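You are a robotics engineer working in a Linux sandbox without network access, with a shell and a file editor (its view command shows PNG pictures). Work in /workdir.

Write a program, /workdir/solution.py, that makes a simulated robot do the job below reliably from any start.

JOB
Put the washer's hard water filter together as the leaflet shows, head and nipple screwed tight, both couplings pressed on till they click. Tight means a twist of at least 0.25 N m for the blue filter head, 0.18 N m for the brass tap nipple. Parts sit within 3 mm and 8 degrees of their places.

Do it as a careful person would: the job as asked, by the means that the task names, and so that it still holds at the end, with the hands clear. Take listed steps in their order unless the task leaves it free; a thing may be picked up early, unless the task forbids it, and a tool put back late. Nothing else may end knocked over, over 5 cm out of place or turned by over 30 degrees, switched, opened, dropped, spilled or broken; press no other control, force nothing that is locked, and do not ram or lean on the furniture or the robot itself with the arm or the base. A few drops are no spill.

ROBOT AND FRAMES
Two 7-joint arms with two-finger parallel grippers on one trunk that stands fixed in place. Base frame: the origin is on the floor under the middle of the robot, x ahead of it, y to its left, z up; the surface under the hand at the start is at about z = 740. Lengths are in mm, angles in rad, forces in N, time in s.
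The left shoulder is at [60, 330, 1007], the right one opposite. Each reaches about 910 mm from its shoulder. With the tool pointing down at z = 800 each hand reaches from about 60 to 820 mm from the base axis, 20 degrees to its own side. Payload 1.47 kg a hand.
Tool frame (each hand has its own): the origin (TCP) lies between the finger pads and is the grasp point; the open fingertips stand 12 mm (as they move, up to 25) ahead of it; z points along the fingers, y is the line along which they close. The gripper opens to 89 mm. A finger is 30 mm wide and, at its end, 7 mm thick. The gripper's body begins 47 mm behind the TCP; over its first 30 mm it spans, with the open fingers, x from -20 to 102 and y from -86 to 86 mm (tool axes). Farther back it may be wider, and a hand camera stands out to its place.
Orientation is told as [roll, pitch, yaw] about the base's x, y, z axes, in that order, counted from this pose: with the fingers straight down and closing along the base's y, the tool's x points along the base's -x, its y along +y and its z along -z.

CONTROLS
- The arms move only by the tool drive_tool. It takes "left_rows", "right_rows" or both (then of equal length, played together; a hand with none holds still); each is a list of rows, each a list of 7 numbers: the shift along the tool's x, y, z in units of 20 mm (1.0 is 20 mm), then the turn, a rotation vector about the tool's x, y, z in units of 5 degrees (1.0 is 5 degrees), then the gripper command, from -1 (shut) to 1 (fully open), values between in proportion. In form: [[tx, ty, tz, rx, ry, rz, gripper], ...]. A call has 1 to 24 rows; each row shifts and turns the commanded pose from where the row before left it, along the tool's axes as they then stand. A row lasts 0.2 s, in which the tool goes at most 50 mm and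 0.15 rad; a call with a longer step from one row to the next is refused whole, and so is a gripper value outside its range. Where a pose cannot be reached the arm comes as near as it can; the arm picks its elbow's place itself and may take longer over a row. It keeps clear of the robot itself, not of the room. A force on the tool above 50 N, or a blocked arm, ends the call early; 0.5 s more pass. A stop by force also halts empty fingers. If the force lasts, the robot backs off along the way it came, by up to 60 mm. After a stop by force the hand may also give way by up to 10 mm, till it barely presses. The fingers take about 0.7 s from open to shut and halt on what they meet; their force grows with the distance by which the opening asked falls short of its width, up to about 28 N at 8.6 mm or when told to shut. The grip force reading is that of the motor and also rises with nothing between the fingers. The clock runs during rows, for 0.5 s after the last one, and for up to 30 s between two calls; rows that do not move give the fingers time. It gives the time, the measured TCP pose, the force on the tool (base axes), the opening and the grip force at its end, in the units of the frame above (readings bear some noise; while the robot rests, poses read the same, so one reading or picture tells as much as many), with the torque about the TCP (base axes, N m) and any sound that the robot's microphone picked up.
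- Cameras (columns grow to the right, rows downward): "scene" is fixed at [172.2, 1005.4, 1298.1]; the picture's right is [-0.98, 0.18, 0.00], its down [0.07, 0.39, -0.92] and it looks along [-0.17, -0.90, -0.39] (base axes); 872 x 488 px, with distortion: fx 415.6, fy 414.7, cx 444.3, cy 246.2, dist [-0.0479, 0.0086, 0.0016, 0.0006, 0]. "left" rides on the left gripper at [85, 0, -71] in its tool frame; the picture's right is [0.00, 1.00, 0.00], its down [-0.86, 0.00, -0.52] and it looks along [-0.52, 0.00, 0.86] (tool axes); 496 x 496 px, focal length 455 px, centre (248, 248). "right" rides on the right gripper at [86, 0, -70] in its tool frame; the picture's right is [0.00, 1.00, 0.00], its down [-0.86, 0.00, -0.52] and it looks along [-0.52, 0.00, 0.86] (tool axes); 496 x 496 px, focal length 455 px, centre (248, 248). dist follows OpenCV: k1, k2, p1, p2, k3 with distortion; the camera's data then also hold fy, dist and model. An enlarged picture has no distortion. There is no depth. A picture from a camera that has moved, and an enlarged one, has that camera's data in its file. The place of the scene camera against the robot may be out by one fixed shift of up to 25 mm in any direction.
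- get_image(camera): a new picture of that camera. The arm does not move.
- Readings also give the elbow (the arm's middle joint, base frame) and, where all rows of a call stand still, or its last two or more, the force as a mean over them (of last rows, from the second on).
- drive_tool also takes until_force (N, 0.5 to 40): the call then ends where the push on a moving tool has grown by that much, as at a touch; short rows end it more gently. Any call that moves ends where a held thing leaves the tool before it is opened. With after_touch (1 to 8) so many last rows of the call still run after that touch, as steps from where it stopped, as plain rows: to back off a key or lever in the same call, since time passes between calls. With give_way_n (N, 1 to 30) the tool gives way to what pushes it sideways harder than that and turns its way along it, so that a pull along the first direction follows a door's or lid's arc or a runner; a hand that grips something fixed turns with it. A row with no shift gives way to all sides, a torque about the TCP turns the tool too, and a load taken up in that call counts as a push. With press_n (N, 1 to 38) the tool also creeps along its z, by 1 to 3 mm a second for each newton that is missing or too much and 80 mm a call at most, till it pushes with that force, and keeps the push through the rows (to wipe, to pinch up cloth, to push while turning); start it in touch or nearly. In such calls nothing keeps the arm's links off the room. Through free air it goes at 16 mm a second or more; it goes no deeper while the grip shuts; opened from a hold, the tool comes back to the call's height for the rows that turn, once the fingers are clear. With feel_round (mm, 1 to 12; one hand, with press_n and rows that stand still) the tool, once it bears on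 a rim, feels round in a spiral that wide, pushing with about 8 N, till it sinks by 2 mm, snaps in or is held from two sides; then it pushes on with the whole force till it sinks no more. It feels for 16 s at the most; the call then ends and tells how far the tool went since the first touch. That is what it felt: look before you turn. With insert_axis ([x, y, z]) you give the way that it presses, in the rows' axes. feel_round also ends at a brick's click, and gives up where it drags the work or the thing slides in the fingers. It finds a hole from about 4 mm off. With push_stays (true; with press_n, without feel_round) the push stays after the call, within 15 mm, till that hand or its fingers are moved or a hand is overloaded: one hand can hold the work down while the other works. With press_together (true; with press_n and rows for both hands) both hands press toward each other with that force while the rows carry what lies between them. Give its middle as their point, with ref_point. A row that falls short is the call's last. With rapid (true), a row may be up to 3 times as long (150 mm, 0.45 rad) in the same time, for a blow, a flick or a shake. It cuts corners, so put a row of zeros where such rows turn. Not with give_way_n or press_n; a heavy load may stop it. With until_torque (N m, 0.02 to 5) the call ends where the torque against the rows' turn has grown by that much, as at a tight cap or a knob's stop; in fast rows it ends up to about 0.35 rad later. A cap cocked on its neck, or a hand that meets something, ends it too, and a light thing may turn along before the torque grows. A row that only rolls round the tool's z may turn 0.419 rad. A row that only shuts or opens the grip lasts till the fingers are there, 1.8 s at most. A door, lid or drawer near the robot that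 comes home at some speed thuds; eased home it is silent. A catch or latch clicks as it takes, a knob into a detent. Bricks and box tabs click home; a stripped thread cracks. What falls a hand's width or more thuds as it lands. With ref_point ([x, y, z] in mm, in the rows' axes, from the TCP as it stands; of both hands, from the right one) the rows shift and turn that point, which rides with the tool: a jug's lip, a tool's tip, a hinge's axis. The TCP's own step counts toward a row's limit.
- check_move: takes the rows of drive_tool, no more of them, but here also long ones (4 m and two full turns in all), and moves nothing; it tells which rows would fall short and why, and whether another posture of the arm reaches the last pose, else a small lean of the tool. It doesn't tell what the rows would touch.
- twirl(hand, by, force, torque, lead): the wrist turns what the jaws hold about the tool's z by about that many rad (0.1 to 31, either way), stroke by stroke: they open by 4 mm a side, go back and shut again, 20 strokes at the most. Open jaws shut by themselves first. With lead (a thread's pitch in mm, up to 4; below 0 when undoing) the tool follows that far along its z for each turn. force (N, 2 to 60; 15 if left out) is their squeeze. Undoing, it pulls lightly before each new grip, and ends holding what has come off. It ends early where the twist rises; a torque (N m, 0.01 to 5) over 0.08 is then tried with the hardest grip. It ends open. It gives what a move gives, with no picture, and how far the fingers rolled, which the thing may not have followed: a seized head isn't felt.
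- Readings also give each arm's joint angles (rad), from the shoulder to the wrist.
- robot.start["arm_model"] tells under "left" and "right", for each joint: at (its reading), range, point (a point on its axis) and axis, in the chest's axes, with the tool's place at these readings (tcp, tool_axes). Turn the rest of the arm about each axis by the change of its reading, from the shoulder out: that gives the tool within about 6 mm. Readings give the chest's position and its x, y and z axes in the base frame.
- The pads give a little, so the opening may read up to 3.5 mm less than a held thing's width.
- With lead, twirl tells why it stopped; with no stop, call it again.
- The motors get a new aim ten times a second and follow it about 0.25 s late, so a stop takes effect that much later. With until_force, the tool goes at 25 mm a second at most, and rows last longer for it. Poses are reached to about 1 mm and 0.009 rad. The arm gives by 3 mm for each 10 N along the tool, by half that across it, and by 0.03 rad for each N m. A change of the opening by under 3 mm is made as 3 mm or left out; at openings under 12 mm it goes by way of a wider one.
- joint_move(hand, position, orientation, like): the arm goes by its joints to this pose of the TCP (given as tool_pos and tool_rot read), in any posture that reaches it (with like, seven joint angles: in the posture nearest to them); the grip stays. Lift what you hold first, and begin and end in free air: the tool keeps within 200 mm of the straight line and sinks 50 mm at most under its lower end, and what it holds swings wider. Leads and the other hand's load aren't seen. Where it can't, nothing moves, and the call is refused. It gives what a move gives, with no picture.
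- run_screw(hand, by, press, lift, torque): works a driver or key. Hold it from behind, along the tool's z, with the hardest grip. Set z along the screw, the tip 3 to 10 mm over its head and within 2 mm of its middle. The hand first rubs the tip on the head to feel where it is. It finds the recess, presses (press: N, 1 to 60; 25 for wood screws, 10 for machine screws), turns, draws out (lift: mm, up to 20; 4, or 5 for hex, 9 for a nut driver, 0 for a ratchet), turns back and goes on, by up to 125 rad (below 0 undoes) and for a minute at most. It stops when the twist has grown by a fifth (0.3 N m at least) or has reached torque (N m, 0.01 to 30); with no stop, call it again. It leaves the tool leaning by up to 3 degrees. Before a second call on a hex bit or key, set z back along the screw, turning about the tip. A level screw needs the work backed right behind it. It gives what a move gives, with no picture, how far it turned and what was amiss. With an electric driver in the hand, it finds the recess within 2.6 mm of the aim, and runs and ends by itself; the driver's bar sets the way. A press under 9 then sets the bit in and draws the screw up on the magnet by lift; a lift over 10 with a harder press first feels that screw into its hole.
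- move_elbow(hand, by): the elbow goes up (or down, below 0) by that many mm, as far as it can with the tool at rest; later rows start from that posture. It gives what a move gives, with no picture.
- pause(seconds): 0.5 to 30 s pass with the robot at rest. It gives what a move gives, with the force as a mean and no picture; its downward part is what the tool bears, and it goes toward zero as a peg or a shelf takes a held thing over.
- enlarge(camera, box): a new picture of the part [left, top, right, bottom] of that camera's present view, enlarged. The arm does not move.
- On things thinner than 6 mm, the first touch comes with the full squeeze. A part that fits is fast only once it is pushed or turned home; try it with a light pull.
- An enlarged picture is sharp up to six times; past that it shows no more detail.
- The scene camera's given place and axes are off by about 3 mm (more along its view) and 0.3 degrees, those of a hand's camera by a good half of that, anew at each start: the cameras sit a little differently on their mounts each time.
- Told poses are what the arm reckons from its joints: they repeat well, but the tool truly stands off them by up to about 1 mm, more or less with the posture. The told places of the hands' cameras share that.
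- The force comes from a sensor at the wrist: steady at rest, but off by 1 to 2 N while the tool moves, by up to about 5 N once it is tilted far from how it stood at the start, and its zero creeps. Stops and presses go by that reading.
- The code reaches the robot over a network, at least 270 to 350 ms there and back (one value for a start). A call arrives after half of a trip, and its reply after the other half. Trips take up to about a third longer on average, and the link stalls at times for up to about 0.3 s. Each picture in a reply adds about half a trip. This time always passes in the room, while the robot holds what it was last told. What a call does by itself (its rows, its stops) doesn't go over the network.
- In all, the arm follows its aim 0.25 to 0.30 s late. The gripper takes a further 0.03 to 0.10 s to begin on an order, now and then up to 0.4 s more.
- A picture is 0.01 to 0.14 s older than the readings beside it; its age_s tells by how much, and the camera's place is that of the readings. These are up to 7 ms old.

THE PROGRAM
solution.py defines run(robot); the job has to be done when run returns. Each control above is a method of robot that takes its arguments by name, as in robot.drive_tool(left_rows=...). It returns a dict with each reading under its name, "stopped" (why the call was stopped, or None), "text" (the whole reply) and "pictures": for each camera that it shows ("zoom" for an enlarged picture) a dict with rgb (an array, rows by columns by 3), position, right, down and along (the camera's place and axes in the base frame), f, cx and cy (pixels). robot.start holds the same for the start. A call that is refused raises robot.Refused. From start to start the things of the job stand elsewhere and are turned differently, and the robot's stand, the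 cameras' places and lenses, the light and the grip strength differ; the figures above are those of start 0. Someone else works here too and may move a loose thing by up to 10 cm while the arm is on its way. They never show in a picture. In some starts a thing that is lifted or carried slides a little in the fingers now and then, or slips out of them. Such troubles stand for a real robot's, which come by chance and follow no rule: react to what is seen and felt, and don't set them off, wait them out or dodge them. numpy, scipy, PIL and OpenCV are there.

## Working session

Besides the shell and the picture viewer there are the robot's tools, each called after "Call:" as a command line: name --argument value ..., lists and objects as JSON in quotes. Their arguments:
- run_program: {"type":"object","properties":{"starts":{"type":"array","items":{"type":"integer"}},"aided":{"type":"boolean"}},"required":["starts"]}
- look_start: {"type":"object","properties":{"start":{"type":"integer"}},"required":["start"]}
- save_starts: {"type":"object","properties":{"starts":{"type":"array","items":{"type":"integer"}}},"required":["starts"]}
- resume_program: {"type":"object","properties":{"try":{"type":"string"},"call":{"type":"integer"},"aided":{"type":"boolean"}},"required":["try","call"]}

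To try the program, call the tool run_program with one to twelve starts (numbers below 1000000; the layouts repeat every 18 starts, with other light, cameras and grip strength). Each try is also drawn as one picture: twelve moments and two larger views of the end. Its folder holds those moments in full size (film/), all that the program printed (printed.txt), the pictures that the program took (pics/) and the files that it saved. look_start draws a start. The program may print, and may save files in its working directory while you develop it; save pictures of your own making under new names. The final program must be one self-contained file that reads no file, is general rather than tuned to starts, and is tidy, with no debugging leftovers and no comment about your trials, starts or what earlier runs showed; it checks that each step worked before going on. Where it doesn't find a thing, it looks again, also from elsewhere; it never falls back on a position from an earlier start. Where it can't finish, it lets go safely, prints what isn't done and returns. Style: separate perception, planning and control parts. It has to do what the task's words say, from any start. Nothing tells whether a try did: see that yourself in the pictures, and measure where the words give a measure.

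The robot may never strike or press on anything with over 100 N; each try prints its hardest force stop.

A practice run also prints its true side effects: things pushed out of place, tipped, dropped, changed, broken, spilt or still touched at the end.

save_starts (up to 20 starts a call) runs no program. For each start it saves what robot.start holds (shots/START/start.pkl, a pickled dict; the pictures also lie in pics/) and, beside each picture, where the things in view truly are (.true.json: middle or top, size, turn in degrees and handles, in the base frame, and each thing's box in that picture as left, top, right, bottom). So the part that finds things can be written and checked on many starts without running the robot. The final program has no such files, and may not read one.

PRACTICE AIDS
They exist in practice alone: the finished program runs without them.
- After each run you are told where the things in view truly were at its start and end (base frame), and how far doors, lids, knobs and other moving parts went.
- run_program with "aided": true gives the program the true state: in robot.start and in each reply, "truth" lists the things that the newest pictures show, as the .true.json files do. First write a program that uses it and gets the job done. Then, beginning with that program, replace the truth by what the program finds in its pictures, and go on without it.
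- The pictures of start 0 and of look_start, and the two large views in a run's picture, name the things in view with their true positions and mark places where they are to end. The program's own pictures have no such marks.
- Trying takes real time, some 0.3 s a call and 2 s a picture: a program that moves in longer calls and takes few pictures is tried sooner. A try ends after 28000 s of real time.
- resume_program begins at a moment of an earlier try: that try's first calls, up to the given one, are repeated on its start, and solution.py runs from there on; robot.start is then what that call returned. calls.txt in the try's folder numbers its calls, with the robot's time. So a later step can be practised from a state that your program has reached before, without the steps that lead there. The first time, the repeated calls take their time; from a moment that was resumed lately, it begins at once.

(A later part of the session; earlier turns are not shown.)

```bash
cd /workdir; sed -n 300,580p src/4_control.py; cat src/5_job.py
```

```text
        """Learn how the hand's camera truly sits, from opposite views of the top of the filter."""
        if hand.lens.calibrated:
            return
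        landmark = self.world.landmark()
        top = landmark.pose.p + UP * (landmark.part.shape.height + 16)
        hand.open_to(FULLY_OPEN)
        sightings = []
        for pose in self.mover.planner.opposite_views(hand, top):
            self.mover.travel(hand, pose)
            if not sightings:
                self.confirm(hand, BOWL)
            view, seen = self.sight_landmark(hand)
            sightings.append((view, seen.middle))
        hand.lens.calibrate(sightings)
        if not hand.lens.calibrated:
            raise Trouble("the views of the bowl do not agree")

    def _nearest_hand(self, point):
        return min(self.hands, key=lambda hand: np.linalg.norm(hand.pose.p - point))

    def peer_in(self, step):
        """Look into a part's hollow from above; tell whether the part shows, and whether it sticks out."""
        self.locate(BOWL)
        mouth = self.world.seat(step.part, step.mouth).pose.p
        hand = self._nearest_hand(mouth)
        self._take_up([hand], mouth, 190, 62 * DEG, heading_of(hand.pose.R[:, 0]))
        try:
            self.sight_landmark(hand)
        except Hidden:
            return True, True
        home, mouth = (self.world.seat(step.part, height) for height in (step.home, step.mouth))
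        view = hand.view((home.middle + mouth.pose.p) / 2, (step.mouth - step.home) / 3 + 25)
        on_rim = step.part is WASHER and paint_share(view, mouth.pose.apply(Solid.around(13.0, 0.0, HEADINGS)), RED) > 0.14
        return on_rim or (shows_ribs if step.part is STRAINER else shows_paint)(view, home), on_rim

    def inspect(self, step):
        """The part as it sits on its seat, seen from the side; each look is from another side than the last."""
        bowl = self.locate(BOWL)
        seat = self.world.seat(step.part, (step.home + step.mouth) / 2)
        hand = self._nearest_hand(seat.middle)
        self._take_up([hand], (seat.middle + bowl.middle) / 2, 260, 35 * DEG, bowl.heading + next(self.sides))
        if level_distance(self.confirm(hand, BOWL).pose.p, bowl.pose.p) > 6 or step.part is not GREY_COUPLING:
            seat = self.world.seat(step.part, (step.home + step.mouth) / 2)
        view = hand.view(seat.middle, (step.mouth - step.home + step.part.shape.height) / 3 + step.part.shape.radius + 8)
        seen = fit_height(view, seat, step.home - 3, step.mouth + 4)
        return max(seen, fit_caught(view, seat), key=BY_MATCH) if step.part is RING else seen


class Worker:
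    """Handles the parts: takes, sets down, seats, screws and presses them."""

    SEARCH = ((0, 0), (-1.2, 0), (0, 1.1), (0, -1.1), (1.2, 0), (0, 0), (-2.4, 0), (-1.2, 1.4), (-1.2, -1.4), (2.4, 0))

    def __init__(self, world, mover, scout):
        self.world, self.mover, self.scout, self.planner = world, mover, scout, mover.planner
        self.left, self.right = mover.hands

    @staticmethod
    def _close_in(hand, pose, width, part):
        """From the standoff, come in along the fingers and grip."""
        hand.slide(backed_off(pose, STANDOFF - 15))
        if hand.feel(pose, 5.0, 5.0) and np.linalg.norm(hand.pose.p - pose.p) > 2:
            raise Trouble(f"the fingers met something on their way to the {part.name}")
        if not hand.close_on(width):
            raise Trouble(f"the fingers missed the {part.name}")

    def take(self, grasp):
        """Make the grasp, after a close look, and lift the thing a little."""
        hand, part = grasp.hand, grasp.load.part
        believed = self.world.things[part]
        hand.open_to(min(hand.asked, grasp.opening))
        self.mover.travel(hand, backed_off(grasp.pose))
        hand.open_to(grasp.opening)
        seen = self.scout.confirm(hand, part)
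        swivel = wrap(seen.heading - believed.heading)
        if np.linalg.norm(seen.middle - believed.middle) > 9 or max(abs(swivel), abs(seen.tilt - believed.tilt)) > 10 * DEG:
            raise Replan
        correction = Pose(at_height(seen.middle, believed.middle[2]), tilted(swivel)) @ Pose(-believed.middle, np.eye(3))
        pose = correction @ grasp.pose
        self._close_in(hand, pose, grasp.width, part)
        if part is RING and seen.pose.p[2] > TABLE + REST_HEIGHT / 2 and self.world.rest is None:
            self.world.rest = seen.middle
        short = hand.pose.inverse().apply(pose.p) * [part is not RING, 0, 1]
        hand.load = replace(grasp.load, pose=grasp.load.pose.shifted(short))
        if part is not BOWL:
            self.world.forget(part)
        hand.slide(hand.aim.shifted(UP * 28), 10.0)

    def set_down(self, hand, goal):
        pose = goal.pose @ hand.load.pose.inverse()
        self.mover.travel(hand, pose.shifted(UP * 28))
        hand.feel(pose.shifted(-UP * 6), 12.0)
        part, width = hand.load.part, hand.opening
        self.world.things[part] = goal if goal.tilt > 30 * DEG or part is BOWL else resting(part, goal.pose.p, 0.0, 0.0)
        hand.let_go(width + (10 if part is RING else 18))
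        hand.slide(backed_off(hand.aim), 12.0)

    def move(self, grasp, goals_for):
        """Take a thing and set it down at the best of the goals."""
        self.take(grasp)
        if grasp.load.part is not BOWL:
            self.scout.sight_load(grasp.hand)
        self.set_down(grasp.hand, self.planner.landing(grasp.hand, goals_for))

    def _line_up(self, hand, step):
        """Wait over the seat, measure seat and load, and give the pose that puts one on the other."""
        for _ in range(3):
            poses, costs = self.planner.seatings(hand, step, hand.load, hand.opening)
            costs += [0.3 * np.linalg.norm(turn_between(hand.pose.R, pose.R)) for pose in poses]
            self.mover.travel(hand, cheapest(poses, costs, f"fit the {step.part.name}").shifted(HOVER * UP))
            self.scout.sight_landmark(hand, step.part)
            self.scout.sight_load(hand)
            axis = hand.pose.R @ hand.load.pose.z
            if angle_between(axis, UP) < 8 * DEG:
                axes = turn(np.cross(axis, UP) / np.sinc(angle_between(axis, UP) / np.pi)) @ hand.pose.R
                return Pose(self.world.seat(step.part, step.mouth).pose.p - axes @ hand.load.pose.p, axes)
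        raise Trouble(f"the {step.part.name} does not hang straight")

    def _lower_in(self, hand, step):
        """Lower the held part into its seat, trying places round about if it meets the rim."""
        depth = step.mouth - step.lodged
        for offset in self.SEARCH:
            mouth = self._line_up(hand, step)
            if hand.trim(mouth.shifted(mouth.R[:, :2] @ offset + 5 * UP)):
                hand.feel(hand.aim.shifted(-UP * (5 + depth + 2)), 99.0, NUDGE if step.drops_in or step.clicks else TOUCH)
            if hand.load_height < step.lodged + min(0.6 * depth, 2.5):
                return
            hand.slide(hand.aim.shifted(UP * (HOVER + step.mouth - hand.load_height)))
        raise Trouble(f"the {step.part.name} does not go into its seat")

    def _hook_on(self, hand, step):
        """Hook the ring's far side over the neck, draw it snug so that the held side is clear, and tip that down."""
        mouth = self._line_up(hand, step)
        middle = mouth.apply(hand.load.pose.p)
        far = unit(at_height(middle - mouth.apply(UP * finger_reach(RING.width)), 0.0))
        hook = middle + RING_BORE * far

        def hooked(tilt, out, up):
            return Pose(hook + out * far + up * UP, turn(np.cross(UP, far) * tilt * DEG)) @ mouth.shifted(-hook)

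        if not hand.trim(hooked(12, 4.0, 6.0)):
            raise Trouble("the sealing ring met something over the neck")
        hand.feel(hooked(12, 4.0, -3.0), 99.0)
        hand.slide(hooked(12, -SNUG, -3.0), 1.5)
        hand.follow([hooked(tilt, -SNUG, -3.0 - (12 - tilt) / 7) for tilt in range(11, 1, -1)], until_force=TOUCH)

    def _press_home(self, hand, step):
        """Press the held coupling down till it clicks; the arm gives, so it aims below the seat."""
        goal = hand.aim.shifted(-UP * (hand.load_height - step.home + 17))
        for _ in range(3):
            replies = hand.follow(hand.line(hand.aim, goal, 1.2), until_force=PRESS)
            if any(sound in reply["text"] for reply in replies for sound in ("click", "snap")):
                self.world.fast.add(step.part)
            if step.part in self.world.fast or not replies[-1]["stopped"]:
                break
        hand.slide(hand.pose)

    @staticmethod
    def _leave(hand):
        hand.let_go(hand.opening + 12)
        hand.slide(backed_off(hand.aim), 12.0)

    def seat(self, hand, step):
        """Put the held part on its seat, press it home if it is a coupling, and let go."""
        if step.part is RING:
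            self._hook_on(hand, step)
        else:
            self._lower_in(hand, step)
        if step.clicks:
            self._press_home(hand, step)
        elif step.drops_in:
            hand.slide(hand.pose.shifted(0.4 * UP))
        self.world.fitted[step.part] = step.lodged if step.pitch else step.home
        self._leave(hand)

    def _take_on_seat(self, grasp):
        hand = grasp.hand
        hand.open_to(grasp.width + 12)
        self.mover.travel(hand, backed_off(grasp.pose))
        self._close_in(hand, grasp.pose, grasp.width, grasp.load.part)
        hand.load = grasp.load
        return hand

    def press_again(self, step, seen):
        """Take hold of a coupling on its seat and press it home."""
        hand = self._take_on_seat(self.planner.grasp_on_seat(step, seen))
        self._press_home(hand, step)
        self._leave(hand)

    def take_off(self, step, seen):
        """Lift a part that sits askew off its seat and set it down on the table."""
        hand = self._take_on_seat(self.planner.grasp_on_seat(step, seen))
        del self.world.fitted[step.part]
        self.world.fast.discard(step.part)
        hand.slide(hand.aim.shifted(UP * 45), 5.0)
        self.scout.sight_load(hand)
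        self.set_down(hand, self.planner.put_aside(hand))

    def tamp(self, step):
        """With the fingertips, push a part that sticks out of its hollow down to the rim."""
        opening = 13.0
        hand, pose = self.planner.fingertips_at(self.world.seat(step.part, step.mouth + 1).pose.p, opening)
        hand.open_to(opening)
        self.mover.travel(hand, backed_off(pose))
        hand.feel(pose, 30.0, NUDGE)
        hand.slide(backed_off(hand.aim), 12.0)

    def steady_bowl(self):
        """Pinch the base with the left hand."""
        hand = self.left
        pose = self.planner.hold_pose(self.world.things[BOWL].pose)
        if not np.isfinite(self.planner.rate_landings(hand, [pose], HOLD_OPENING, [BOWL])[0]):
            raise Trouble("no way to hold the base")
        hand.open_to(HOLD_OPENING)
        self.mover.travel(hand, backed_off(pose))
        self._close_in(hand, self.planner.hold_pose(self.scout.confirm(hand, BOWL).pose), 2 * BASE_HALF_WIDTH, BOWL)
        hand.steadying = True

    def free_bowl(self):
        self.left.open_to(HOLD_OPENING)
        self.left.steadying = False
        self.left.slide(backed_off(self.left.aim), 12.0)

    def screw(self, step):
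        """With the base held, turn the part down its thread till it is tight."""
        hand, part = self.right, step.part

        def grip_point(height):
            return self.world.seat(part, height + part.tips + finger_reach(part.width)).pose.p

        self.steady_bowl()
        height = self.world.fitted[part]
        hand.open_to(part.width + 12)
        start = self.planner.screwing_grip(hand, grip_point(height))
        self.mover.travel(hand, backed_off(start))
        self.scout.sight_landmark(hand)
        self._close_in(hand, Pose(grip_point(height), start.R), part.width, part)
        for _ in range(6):
            if hand.twirl(step.twist, step.pitch):
                self.world.fast.add(part)
                break
            height = max(height - step.pitch * 8.0 / (2 * np.pi), step.home)
            hand.slide(Pose(grip_point(height), tool_axes(heading_of(hand.pose.R[:, 0]))))
        self.world.fitted[part] = step.home
        hand.open_to(part.width + 12)
        hand.slide(backed_off(hand.aim), 12.0)
        self.mover.park(hand)
        self.free_bowl()

    def make_safe(self):
        """After a mishap: get the hands away from things, and put down what they hold."""
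        for hand in (self.right, self.left):
            if hand.load:
                load, slack, hand.load = hand.load, hand.slack, None
                self.world.last_seen[load.part] = hand.pose.p
                if slack:
                    hand.open_to(0)
                if hand.opening > 3:
                    hand.load = load
                elif load.part is BOWL:
                    self.world.forget(BOWL)
            elif hand.asked < hand.opening - 1.5:
                hand.open_to(hand.opening + 12)
            hand.steadying = False
            if hand.pose.p[2] < TABLE + 220:
                hand.feel(backed_off(hand.aim, 55), 0.0, 15.0)
        for hand in (self.right, self.left):
            if hand.load:
                self.scout.locate(BOWL)
                self.set_down(hand, self.planner.put_aside(hand))


# =====================================================================================
# The job
# =====================================================================================


class Job:
    """Works through the leaflet, checking each step and trying it again if need be."""

    TRIES = 9

    def __init__(self, robot):
        link = Link(robot)
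        self.world = World()
        self.planner = Planner(self.world, (Hand(link, "left"), Hand(link, "right")))
        self.mover = Mover(self.planner)
        self.scout = Scout(self.world, self.mover)
        self.worker = Worker(self.world, self.mover, self.scout)
        self.done = []

    def persist(self, action, *arguments):
        """Do something, making things safe and starting it anew after each mishap."""
        tries = 0.0
        while tries < self.TRIES:
            try:
                return action(*arguments)
            except Replan:
                tries += 0.3
            except Trouble as trouble:
                tries += 1.0
                print(f"Trying again: {trouble}.")
                self.tidy(self.worker.make_safe)
        raise Trouble("too many tries")

    @staticmethod
    def tidy(action, *arguments):
        try:
            action(*arguments)
        except Trouble as trouble:
            print(f"While clearing up: {trouble}.")

    def station_bowl(self):
        """See to it that the bowl stands where both hands can work on it."""
        bowl = self.scout.locate(BOWL)
        moved = self.world.station is None or level_distance(bowl.pose.p, self.world.station) > 15
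        if moved and NIPPLE not in self.world.fast:
            move = self.planner.move_to_station()
            if move:
                self.worker.move(*move)
            self.world.station = self.world.things[BOWL].pose.p

    def fetch(self, step):
        """Get the part into a hand, upright; stand it up or shift it first if it needs that."""
        for _ in range(4):
            thing = self.scout.locate(step.part)
            grasp = self.planner.grasp_to_fit(thing, step) if thing.tilt < 30 * DEG else None
            if grasp:
                self.scout.calibrate(grasp.hand)
                self.worker.take(grasp)
                return grasp.hand
            self.worker.move(*self.planner.prepare(thing))
        raise Trouble(f"the {step.part.name} does not stay upright")

    def missing(self, part):
        """A part is not on its seat: take note of it and have the step done anew."""
        del self.world.fitted[part]
        raise Trouble(f"the {part.name} is not on its seat")

    def settle_in(self, step):
        """See to it that a part which drops into a hollow has done so."""
        for _ in range(4):
            shows, sticks_out = self.scout.peer_in(step)
            if not shows and self.scout.search(step.part):
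                self.missing(step.part)
            if not sticks_out:
                return
            self.worker.tamp(step)
        raise Trouble(f"the {step.part.name} does not drop in")

    def work_home(self, step):
        """Screw or press a part on its seat till it is fast and is seen to be home."""
        part = step.part
        for turns in range(4):
            seen = self.scout.inspect(step)
            if seen.match < FAIR_MATCH:
                self.missing(part)
            height = self.world.fitted[part] = max(seen.pose.p[2] - TABLE, step.home)
            if height < step.home + 3 + step.clicks and seen.tilt < 8 * DEG and (part is RING or part in self.world.fast):
                return
            if part is RING or (step.pitch and turns and height > step.lodged - 2):
                self.worker.take_off(step, seen)
                raise Trouble(f"the {part.name} sat askew")
            if step.pitch:
                self.station_bowl()
                self.worker.screw(step)
            else:
                self.worker.press_again(step, seen)
        raise Trouble(f"the {part.name} does not go home")

    def fit(self, step):
        """One step of the leaflet: put the part on its seat, work it home and see that it is."""
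        part = step.part
        self.scout.locate(BOWL)
        if part not in self.world.fitted and not self.scout.search(part):
            if step.drops_in and not self.scout.peer_in(step)[0]:
                raise Trouble(f"the {part.name} is nowhere to be seen")
            self.world.fitted[part] = step.lodged  # it may have fallen onto its seat
        if part not in self.world.fitted:
            self.station_bowl()
            self.scout.calibrate(self.worker.right)
            self.worker.seat(self.fetch(step), step)
        if step.drops_in:
            self.settle_in(step)
        else:
            self.work_home(step)
        self.world.fitted[part] = step.home

    def run(self):
        try:
            self.persist(self.scout.survey)
            for step in LEAFLET[len(self.done):]:
                self.persist(self.fit, step)
                self.done.append(step)
        except Trouble as trouble:
            print(f"Giving up: {trouble}.")
        for hand in self.planner.hands:
            self.tidy(self.mover.park, hand)
        undone = [step.part.name for step in LEAFLET if step not in self.done]
        print(f"Not fitted: {', '.join(undone)}." if undone else "The filter is put together.")


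def run(robot):
    Job(robot).run()
```

```bash
cd /workdir; cat src/2_perception.py
```

```text
# =====================================================================================
# Perception
# =====================================================================================

WOOD_COLOUR = np.array([180.0, 160.0, 131.0])
EDGE_BINS = 8
GOOD_MATCH, FAIR_MATCH, POOR_MATCH = 0.5, 0.35, 0.2
CLEARLY_BETTER = 0.07
BY_MATCH = attrgetter("match")


def ramp(value, zero, one):
    return np.clip((value - zero) / (one - zero), 0, 1)


def band(value, low, high, soft):
    return ramp(value, low - soft, low) * ramp(value, high + soft, high)


def paint_maps(rgb):
    """How much each pixel looks like each paint, in a picture balanced on the table's wood."""
    hue, chroma, light = cv2.split(cv2.cvtColor(rgb / np.float32(WOOD_COLOUR[0]), cv2.COLOR_RGB2HSV))
    hue = (hue + 60) % 360 - 60
    neutral = ramp(chroma, 0.21, 0.13)
    bright = ramp(light, 1.15, 1.3) * ramp(chroma, 0.25, 0.35)
    vivid = np.maximum(ramp(chroma, 0.38, 0.52), bright)
    maps = {
        BLUE: band(hue, 190, 225, 20) * ramp(chroma, 0.08, 0.22),
        GREEN: band(hue, 100, 160, 25) * ramp(chroma, 0.08, 0.2),
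        RED: band(hue, -15, 9, 8) * ramp(chroma, 0.25, 0.42),
        ORANGE: band(hue, 20, 40, 8) * vivid + 0.8 * band(hue, 48, 52, 8) * bright,
        BRASS: band(hue, 35, 56, 7) * vivid,
        YELLOW: band(hue, 45, 62, 6) * vivid * ramp(light, 0.45, 0.75),
        WHITE: neutral * ramp(light, 0.7, 1.15),
        STEEL: np.maximum(neutral, ramp(chroma, 0.4, 0.3) * ramp(light, 0.7, 0.45) * 0.7),
        GREY: ramp(chroma, 0.24, 0.14) * band(light, 0.3, 0.8, 0.3),
        BLACK: ramp(light, 0.7, 0.4) * ramp(chroma, 0.42, 0.28),
        WOOD: band(hue, 28, 48, 8) * band(chroma, 0.23, 0.36, 0.07) * band(light, 0.45, 1.4, 0.15),
    }
    return np.clip([maps[paint] for paint in range(len(PAINTS))], 0, 1).astype(np.float32)


def finger_boxes(opening):
    """The corners of boxes round the fingers and their links, in the tool frame."""
    tip, inner = finger_reach(opening), opening / 2
    spans = [((-16, 16), (inner - 0.3, inner + 8), (tip + 1, tip - 12)),
             ((-16, 16), (inner - 0.3, inner + 15), (tip - 10, tip - 38)),
             ((-12, 12), (inner + 3, inner + 45), (tip - 30, -60))]
    return [np.array(list(product(*span))) * [1, side, 1] for span in spans for side in (1, -1)]


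def camera_pose(picture):
    axes = np.column_stack([picture["right"], picture["down"], picture["along"]])
    return Pose(np.array(picture["position"], float), Rotation.from_matrix(axes).as_matrix())


class Lens:
    """What has been learnt about one hand's camera: its colour cast and how it truly sits."""

    PLACE = np.array([85.15, 0.0, -70.15])  # in the tool frame
    MOUNT_SPREAD = np.array([1.5, 1.5, 2.2, 0.003, 0.003, 0.003])

    def __init__(self, picture, tool):
        self.mount = Pose(self.PLACE, tool.R.T @ camera_pose(picture).R)
        self.offsets = []  # of the camera's told places from where the tool's readings put it
        self.focal, self.size = picture["f"], picture["rgb"].shape[0]
        self.centre = np.array([picture["cx"], picture["cy"]])
        self.cast = None
        self.error = np.zeros(6)
        self.calibrated = False

    @staticmethod
    def corrected(camera, error):
        return camera @ Pose(error[:3], turn(error[3:]))

    def pose_in(self, picture, tool):
        """The camera's pose for this picture, brought into line with the tool's readings."""
        told = camera_pose(picture)
        self.offsets.append(told.p - tool.apply(self.PLACE))
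        return told.shifted(-np.median(self.offsets, axis=0))

    def box_round(self, tool, point, radius):
        """The part of the camera's view that shows a ball round this point."""
        seen = (tool @ self.mount).inverse().apply(point)
        half = np.clip(self.focal * radius / seen[2], self.size / 12, self.size / 2)
        x, y = np.clip(self.centre + self.focal * seen[:2] / seen[2], half, self.size - half)
        return [float(v) for v in (x - half, y - half, x + half, y + half)]

    def learn_cast(self, picture):
        """Take the colour cast from a picture whose middle shows mostly table."""
        middle = slice(self.size // 4, 3 * self.size // 4)
        cast = WOOD_COLOUR / np.median(picture["rgb"][middle, middle, :3], axis=(0, 1))
        self.cast = cast / cast[1]

    def calibrate(self, sightings):
        """Find the mounting error that makes views of one point agree; return what is left, in mm."""
        rays = [view.camera.inverse().apply(point) for view, point in sightings]
        height = sightings[0][1][2]

        def misfits(unknowns):
            cameras = [self.corrected(view.told, unknowns[:6]) for view, _ in sightings]
            return np.concatenate([(camera.p + camera.R @ ray * (height - camera.p[2]) / (camera.R @ ray)[2])[:2]
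                                   - unknowns[6:] for camera, ray in zip(cameras, rays)])

        best = least_squares(lambda x: np.concatenate([misfits(x) / 0.15, x[:6] / self.MOUNT_SPREAD]),
                             np.concatenate([np.zeros(6), sightings[0][1][:2]]), x_scale="jac").x
        left_over = float(np.abs(misfits(best)).max())
        if left_over < 0.6:
            self.error, self.calibrated = best[:6], True
        return left_over


class View:
    """One picture of a hand's camera, made ready for matching shapes near `focus`."""

    MARGIN = 90

    def __init__(self, picture, lens, tool, opening, focus):
        self.told = lens.pose_in(picture, tool)
        self.tool = self.told @ lens.mount.inverse()
        self.camera = lens.corrected(self.told, lens.error)
        self.eye = self.camera.p
        self.focal, self.centre = picture["f"], np.array([picture["cx"], picture["cy"]]) - 0.5
        self.scale = self.focal / np.linalg.norm(focus - self.eye)
        rgb = np.asarray(picture["rgb"], np.float32)[..., :3]
        self.clear = np.ones(rgb.shape[:2], np.uint8)
        for box in finger_boxes(opening):
            self.cover(self.tool.apply(box), 0.0 if lens.calibrated else 2.5)
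        self.rgb = self._balanced(rgb * lens.cast.astype(np.float32))
        self.shrink = min(1.0, 1.6 / self.scale)

    def _balanced(self, rgb):
        sample = rgb[::4, ::4]
        hue, chroma, light = cv2.split(cv2.cvtColor(sample, cv2.COLOR_RGB2HSV))
        wood = (self.clear[::4, ::4] > 0) & (hue > 25) & (hue < 50) & (chroma > 0.2) & (chroma < 0.4) & (light > 40)
        return rgb * np.float32(WOOD_COLOUR[0] / (np.percentile(light[wood], 60) if wood.mean() > 0.05 else 130))

    def project(self, points):
        seen = (points - self.eye) @ self.camera.R
        return self.centre + self.focal * seen[..., :2] / np.maximum(seen[..., 2:], 1.0)

    def on_level(self, pixels, z):
        flat = (np.asarray(pixels, float) - self.centre) / self.focal
        rays = np.concatenate([flat, np.ones(flat.shape[:-1] + (1,))], -1) @ self.camera.R.T
        return self.eye + rays * (z - self.eye[2]) / np.minimum(rays[..., 2:], -0.05)

    def cover(self, points, margin=0.0):
        """Leave out the region in which these points lie."""
        points = np.concatenate([points + margin * side * axis for axis in self.camera.R.T[:2] for side in (1, -1)])
        cv2.fillConvexPoly(self.clear, cv2.convexHull(np.round(self.project(points)).astype(np.int32)), 0)

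    def shows(self, points):
        pixels = np.round(self.project(points)).astype(int)
        inside = ((pixels >= 2) & (pixels < len(self.clear) - 2)).all(-1)
        pixels = pixels * inside[..., None]
        return inside & (self.clear[pixels[..., 1], pixels[..., 0]] > 0)

    def _shrunk(self, image):
        return cv2.resize(image, None, fx=self.shrink, fy=self.shrink, interpolation=cv2.INTER_AREA)

    def small(self, points):
        """Where points fall in the reduced maps."""
        return (self.project(points) + 0.5) * self.shrink - 0.5

    @cached_property
    def tone(self):
        return cv2.GaussianBlur(np.sqrt(self.rgb), (0, 0), 1.0)

    @cached_property
    def paints(self):
        return paint_maps(cv2.GaussianBlur(self._shrunk(self.rgb), (0, 0), 0.6))

    @cached_property
    def darkness(self):
        return ramp(self._shrunk(self.rgb)[..., 1], 150, 60)

    @cached_property
    def clear_small(self):
        return self._shrunk(self.clear.astype(np.float32)) > 0.9

    @cached_property
    def evidence(self):
        """Maps of paints and of edges in each direction, framed by a margin that tells nothing."""
        tone = cv2.GaussianBlur(np.sqrt(self._shrunk(self.rgb)), (0, 0), 0.7)
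        gx, gy = (cv2.Sobel(tone, cv2.CV_32F, *order) / 8 for order in ((1, 0), (0, 1)))
        slopes = [np.linalg.norm(gx * np.cos(a) + gy * np.sin(a), axis=2) for a in np.arange(EDGE_BINS) * np.pi / EDGE_BINS]
        whole = np.sqrt((gx ** 2 + gy ** 2).sum(2))
        edges = [cv2.GaussianBlur((slope ** 2 / (whole ** 2 + 0.12)) ** 2, (0, 0), 0.6) for slope in slopes]
        maps = np.where(self.clear_small, np.concatenate([self.paints, edges]), 0.25).astype(np.float32)
        return np.pad(maps, ((0, 0), (self.MARGIN,) * 2, (self.MARGIN,) * 2), constant_values=0.25)

    def edge_normals(self, features):
        pixels = self.project(features.edges)
        return pixels, unit(self.project(features.edges + 0.1 * features.tangents) - pixels)[:, ::-1] * [1, -1]

    def nearest_edges(self, pixels, normals, reach):
        """Distance along each normal to the clearest edge within reach, and its contrast."""
        steps = np.arange(-np.ceil(reach) - 1.5, np.ceil(reach) + 1.6, 0.5)
        line = (pixels[:, None] + normals[:, None] * steps[:, None]).astype(np.float32)
        tones = cv2.remap(self.tone, line[..., 0], line[..., 1], cv2.INTER_LINEAR, borderMode=cv2.BORDER_REPLICATE)
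        contrast, steps = np.linalg.norm(tones[:, 4:] - tones[:, :-4], axis=2), steps[2:-2]
        left, middle, right = contrast[:, :-2], contrast[:, 1:-1], contrast[:, 2:]
        peaks = middle * ((middle >= left) & (middle > right))
        row, best = np.arange(len(pixels)), np.argmax(peaks * np.exp(-(steps[1:-1] / reach) ** 2), 1)
        left, middle, right = left[row, best], middle[row, best], right[row, best]
        offset = np.clip(0.25 * (right - left) / np.maximum(2 * middle - left - right, 1e-6), -0.25, 0.25)
        return steps[1:-1][best] + offset, peaks[row, best]


def match_shifts(view, thing, shifts):
    """How well the thing, moved by each of the shifts, explains the picture (0 to 1)."""
    features = thing.part.shape.features(thing.pose, view.eye)
    if not len(features.faces) or not len(features.edges):
        return np.zeros(len(shifts))
    maps = view.evidence
    size = maps.shape[1]
    moves = np.round(view.small(thing.middle + shifts) - view.small(thing.middle)).astype(int)

    def mean_at(points, layers):
        pixels = np.round(view.small(points)).astype(int) + view.MARGIN
        places = np.clip(pixels + moves[:, None], 0, size - 1)
        return maps.ravel()[(layers * size + places[..., 1]) * size + places[..., 0]].mean(1)

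    normals = view.edge_normals(features)[1]
    directions = np.round(np.arctan2(normals[:, 1], normals[:, 0]) * EDGE_BINS / np.pi).astype(int) % EDGE_BINS
    thin = slice(None, None, 1 + len(normals) // 150)
    outline = mean_at(features.edges[thin], len(PAINTS) + directions[thin])
    paint = mean_at(features.faces, features.paints)
    apart = 1 - mean_at(features.fringe, thing.part.key_paint) if len(features.fringe) else 1.0
    return np.sqrt(outline * paint * apart)


def best_match(view, guesses, reach, step=1.5, axes=np.eye(3)[:2]):
    """The best of the guesses, each tried at all shifts along the axes within reach."""
    offsets = np.arange(-round(reach / step), round(reach / step) + 1) * step
    shifts = np.array(list(product(offsets, repeat=len(axes)))) @ axes
    best = replace(guesses[0], match=0.0)
    for guess in guesses:
        scores = match_shifts(view, guess, shifts)
        if scores.max() > best.match:
            best = Thing(guess.part, guess.pose.shifted(shifts[scores.argmax()]), float(scores.max()))
    return best


def refine(view, thing, freedom, axes=np.eye(3)):
    """Fit the thing's edges to the picture.

    `freedom` gives the expected error of three shifts along `axes` and three turns about them.
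    """
    change = np.zeros(6)
    middle, pose = thing.middle, thing.pose
    for reach in (2.5, 1.8, 1.2, 0.8, 0.6, 0.5):
        features = thing.part.shape.features(pose, view.eye).kept(view.shows)
        if len(features.edges) < 20:
            return replace(thing, match=0.0)
        pixels, normals = view.edge_normals(features)
        distances, contrast = view.nearest_edges(pixels, normals, max(1.5, reach * view.scale))
        motions = list(axes.T) + [np.cross(axis, features.edges - middle) for axis in axes.T]
        slopes = np.column_stack([np.sum((view.project(features.edges + 1e-3 * m) - pixels) * normals, 1) * 1e3
                                  for m in motions])
        spread, step = max(0.7, 0.25 * reach * view.scale), np.zeros(6)
        prior = 1 / np.maximum(freedom, 1e-5) ** 2
        for _ in range(4):
            weights = 0.1 * np.minimum(contrast / 0.8, 1) ** 2 / (spread ** 2 + (distances - slopes @ step) ** 2)
            step = np.linalg.solve(slopes.T * weights @ slopes + np.diag(prior),
                                   slopes.T @ (weights * distances) - prior * change)
        change += step
        rotation = turn(axes @ change[3:])
        pose = Pose(middle + axes @ change[:3] + rotation @ (thing.pose.p - middle), rotation @ thing.pose.R)
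    fitted = Thing(thing.part, pose)
    return replace(fitted, match=float(match_shifts(view, fitted, np.zeros((1, 3)))[0]))


def resting(part, place, heading, tilt, floor=TABLE):
    """The part at rest on a level floor, with its middle over this place."""
    axes = tilted(heading, tilt)
    if part is BOWL:
        return Thing(part, Pose(at_height(place, floor), axes))
    origin = place - axes[:, 2] * part.shape.height / 2
    return Thing(part, Pose(at_height(origin, floor + part.shape.depth_below(axes[:, 2])), axes))


def ways_to_rest(part, view, spot):
    """All the ways in which the part could rest so as to show its key paint at this pixel."""
    headings = np.arange(0, 360, 15) * DEG
    if part is BOWL:
        centre = view.on_level(spot, TABLE + BASE_HEIGHT)
        return [resting(part, centre - 25 * level(h), h, 0.0) for h in headings]
    floors = (TABLE + REST_HEIGHT, TABLE) if part is RING else (TABLE,)
    ways = [(0.0, 0.0, floor) for floor in floors]
    ways += [(h, tilt, TABLE) for tilt in part.lies_at for h in (headings[:12] if part.reversible else headings)]
    guesses = []
    for way in ways:
        guess = resting(part, np.zeros(3), *way)
        guesses.append(resting(part, view.on_level(spot, guess.middle[2]), *way))
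    return guesses


def settle(view, thing):
    """Refine a thing that rests on the table, or on something level."""
    if thing.part is BOWL:
        return refine(view, thing, np.array([5, 5, 0, 0, 0, 0.2]))
    if abs(thing.pose.z[2]) > 0.99:
        return refine(view, thing, np.array([5, 5, 0, 0, 0, 0]))
    return refine(view, thing, np.array([5, 5, 0.3, 0, 0.05, 0.2]), tilted(heading_of(thing.pose.z)))


def likely_spots(view, part, allowed, count):
    """Pixels round which the part's key paint stands out from the table."""
    size = view.scale * view.shrink * (38 if part is BOWL else part.shape.radius)
    paint = view.darkness if part is RING else view.paints[part.key_paint]
    inside, around = (cv2.GaussianBlur(paint * view.clear_small, (0, 0), k * size) for k in (0.55, 1.6))
    response = inside - 0.8 * around
    on_wood = cv2.GaussianBlur(view.paints[WOOD], (0, 0), size + 12 * view.scale * view.shrink) > 0.25
    rows, columns = np.nonzero((response == ndimage.maximum_filter(response, int(size) | 1)) & (response > 0.025) & on_wood)
    spots = (np.column_stack([columns, rows]) + 0.5) / view.shrink - 0.5
    spots = spots[np.argsort(-response[rows, columns])]
    return [spot for spot in spots if allowed(view.on_level(spot, TABLE + 10))][:count]


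def detect_at(view, part, spot, reach=14.0):
    """The best way in which the part could rest about this pixel."""
    rough = [best_match(view, [guess], reach, reach / 7) for guess in ways_to_rest(part, view, spot)]
    rough = sorted(rough, key=BY_MATCH, reverse=True)[:3]
    return max([settle(view, best_match(view, [thing], reach / 7, 0.7)) for thing in rough
                if thing.match >= 0.6 * rough[0].match], key=BY_MATCH)


def detect(view, part, allowed, count=3):
    """Places where the picture seems to show the part, the likeliest first."""
    found = [detect_at(view, part, spot, 30.0 if part is BOWL else 14.0)
             for spot in likely_spots(view, part, allowed, count)]
    return sorted(found, key=BY_MATCH, reverse=True)


def identify(view, guess):
    """Which part an enlarged view shows where this one was guessed."""
    spot = view.project(guess.middle)
    rivals = [recheck(view, guess)]
    if guess.part is not BOWL:
        rivals += [detect_at(view, step.part, spot) for step in LEAFLET if step.part is not guess.part]
    return max(rivals, key=BY_MATCH)


def recheck(view, thing):
    """The thing as this picture shows it, if it is still about where it was."""
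    if thing.part is BOWL:
        turned = [Thing(BOWL, thing.pose.rolled(angle * DEG)) for angle in (0, -6, 6)]
        as_before = refine(view, thing, np.array([1.0, 1.0, 0, 0, 0, 0.02]))
        afresh, margin = settle(view, best_match(view, turned, 9.0, 1.0)), 0.04
    else:
        as_before = settle(view, best_match(view, [thing], 9.0, 1.0))
        afresh = detect_at(view, thing.part, view.project(thing.middle))
        margin = CLEARLY_BETTER if abs(afresh.tilt - as_before.tilt) > 45 * DEG else 0.02
    return afresh if afresh.match > as_before.match + margin else as_before


def fit_landmark(view, landmark):
    """Where an upright part of the filter is, at its known height."""
    return refine(view, best_match(view, [landmark], 5.0, 0.7), np.array([3.0, 3.0, 0, 0, 0, 0]))


def fit_droop(view, load):
    """How a ring hangs from the fingers that hold its wall."""
    grip = UP * finger_reach(RING.width)
    droops = np.arange(-24, 25, 1.5) * DEG
    hangs = [Pose(grip, turn([droop, 0, 0])) @ load.pose.shifted(-grip) for droop in droops]
    matches = np.array([best_match(view, [Thing(RING, view.tool @ hang)], 1.5, 0.5, view.tool.R.T[:2]).match for hang in hangs])
    best = np.argmax(matches - 0.5 * np.minimum(np.abs(droops), 0.1))
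    return Thing(RING, hangs[best], float(matches[best]))


def fit_in_hand(view, load):
    """Where a held part sits between the fingers: a little aside, or sunk along their pads."""
    if load.part is RING:
        return fit_droop(view, load)
    expected = Thing(load.part, view.tool @ load.pose)
    sight, across = unit(expected.middle - view.eye), view.tool.R[:, 1]
    axes = np.column_stack([unit(np.cross(across, sight)), across, sight])
    sunk = best_match(view, [replace(expected, pose=expected.pose.shifted(-4 * UP))], 9.0, 0.5, UP[None])
    kept, sunk = (refine(view, guess, np.array([1.0, 0.2, 2.0, 0.0, 0.01, 0.0]), axes) for guess in (expected, sunk))
    best = sunk if sunk.match > kept.match + CLEARLY_BETTER else kept
    aside, down = (np.linalg.solve(np.column_stack([way, across, sight]), best.middle - expected.middle)[0] * way
                   for way in (unit(np.cross(across, UP)), UP))
    shift = aside if np.linalg.norm(aside) < 1.8 else down
    return Thing(load.part, view.tool.inverse() @ expected.pose.shifted(shift), best.match)


def paint_share(view, points, paint):
    """How much of this paint the picture shows at these points."""
    columns, rows = np.round(view.small(points[view.shows(points)])).astype(int).T
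    return float(view.paints[paint][rows, columns].sum()) / max(len(rows), 1)


def shows_paint(view, thing):
    """Whether the picture has the thing's key paint where it should be."""
    features = thing.part.shape.features(thing.pose, view.eye)
    return paint_share(view, features.faces[features.paints == thing.part.key_paint], thing.part.key_paint) > 0.25


def shows_ribs(view, strainer):
    """Whether light and dark alternate round the strainer's disc."""
    pixels = np.round(view.project(strainer.pose.apply(Solid.around(15.0, 2.8, np.arange(0, 360, 4) * DEG)))).astype(int)
    tones = view.tone[..., 1][tuple(np.clip(pixels, 0, len(view.tone) - 1).T[::-1])]
    return np.median(np.abs(np.diff(tones))) > 0.22


def fit_height(view, thing, low, high):
    """The part, kept on its upright axis, at the height between these that suits the picture best."""
    middle = Thing(thing.part, Pose(at_height(thing.pose.p, TABLE + (low + high) / 2), thing.pose.R))
    guesses = [replace(middle, pose=middle.pose.shifted(UP * z)) for z in np.arange(low - high, high - low + 1, 8.0) / 2]
    return refine(view, best_match(view, guesses, 2.0, 0.5, UP[None]), np.array([0.3, 0.3, 2.0, 0.01, 0.01, 0.0]))


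def fit_caught(view, ring):
    """The ring as it would hang with one side caught on the rim of the neck."""
    guesses = [Thing(RING, Pose(at_height(ring.pose.p, TABLE + NECK_TOP - 22 * np.sin(tilt)), tilted(heading, tilt)))
               for tilt, heading in product((10 * DEG, 20 * DEG), HEADINGS[::2])]
    return refine(view, best_match(view, guesses, 3.0, 1.0), np.array([2.0, 2.0, 2.0, 0.1, 0.1, 0.0]))


class Room:
    """The table as the pictures show it: its near edge, the wall at its right and what stands on it."""

    CELL = 5.0
    XS, YS = np.arange(150, 1000, CELL), np.arange(-750, 460, CELL)
    LEAFLET_LEAN = 33 * DEG

    def __init__(self):
        self.cells = np.stack(np.broadcast_arrays(self.XS[:, None], self.YS, TABLE), -1)
        self.colours = []
        self.near, self.wall, self.doubt = 250.0, -490.0, 90.0
        self.back = np.full(len(self.YS), 2000.0)
        self.clutter = []

    def add(self, view):
        pixels = view.project(self.cells).astype(np.float32)
        colour = cv2.remap(cv2.blur(view.rgb, (3, 3)), pixels[..., 0], pixels[..., 1], cv2.INTER_LINEAR)
        self.colours.append(np.where(view.shows(self.cells)[..., None], colour, np.nan))

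    @staticmethod
    def _rise(places, layers, within):
        """Where, along the first axis of the layers, the values rise most."""
        steps = np.ma.masked_invalid(np.concatenate([layer[3:] - layer[:-3] for layer in layers], 1))
        rises = np.ma.median(steps, axis=1).filled(0.0) * (steps.count(1) > 20)
        middles = (places[3:] + places[:-3]) / 2
        return float(middles[np.argmax(np.convolve(rises, np.ones(3), "same") * within(middles))])

    def measure(self, things):
        """Work out the bounds; every thing that was found lies inside them."""
        places = np.array([thing.middle[:2] for thing in things])
        self.doubt = 5.0
        light = [np.log(colour[:, self.YS > -450, 0] + 5) for colour in self.colours]
        self.near = self._rise(self.XS, light, lambda x: x < places[:, 0].min() - 15)
        warmth = [np.log((colour[..., 1] + 5) / (colour[..., 2] + 5))[self.XS > self.near + 20].T for colour in self.colours]
        self.wall = self._rise(self.YS, warmth, lambda y: y < places[:, 1].min() - 15)
        wood = np.max([paint_maps(np.nan_to_num(colour))[WOOD] for colour in self.colours], 0)
        seen = np.any([np.isfinite(colour[..., 0]) for colour in self.colours], 0)
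        apart = np.linalg.norm(self.cells[:, :, None, :2] - places, axis=-1).min(-1)
        other = (wood < 0.35) & seen & (apart > 45) & (self.XS[:, None] > self.near + 25) & (self.YS > self.wall + 30)
        large = other & ndimage.binary_opening(ndimage.binary_closing(other, np.ones((3, 3))) | ~seen, np.ones((14, 14)))
        large = ndimage.binary_opening(large, np.ones((3, 14)))
        self.back = ndimage.minimum_filter1d(np.where(large, self.XS[:, None], 2000.0).min(0), 13)
        small = ndimage.binary_opening(other & (apart > 110) & (self.XS[:, None] < self.back - 20), np.ones((3, 3)))
        self.clutter = [(*self.cells[box].mean((0, 1))[:2], self.CELL * np.hypot(*small[box].shape) / 2, TABLE + 40)
                        for box in ndimage.find_objects(ndimage.label(small)[0])]

    def behind(self, points):
        return np.interp(points[..., 1], self.YS, self.back)

    def clearance(self, points):
        """Distance to the wall, or to the leaflet that leans back from its foot."""
        leaflet = ((self.behind(points) - points[..., 0]) * np.cos(self.LEAFLET_LEAN)
                   + (points[..., 2] - TABLE) * np.sin(self.LEAFLET_LEAN))
        return np.minimum(points[..., 1] - self.wall, leaflet)

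    def holds(self, point):
        """Whether a part may lie here."""
        return self.inset(point) > -self.doubt and point[0] < 830 and point[1] < 400

    def inset(self, points):
        """How far inside the table's bounds the points lie."""
        return np.minimum.reduce([points[..., 0] - self.near, points[..., 1] - self.wall, self.behind(points) - points[..., 0]])
```

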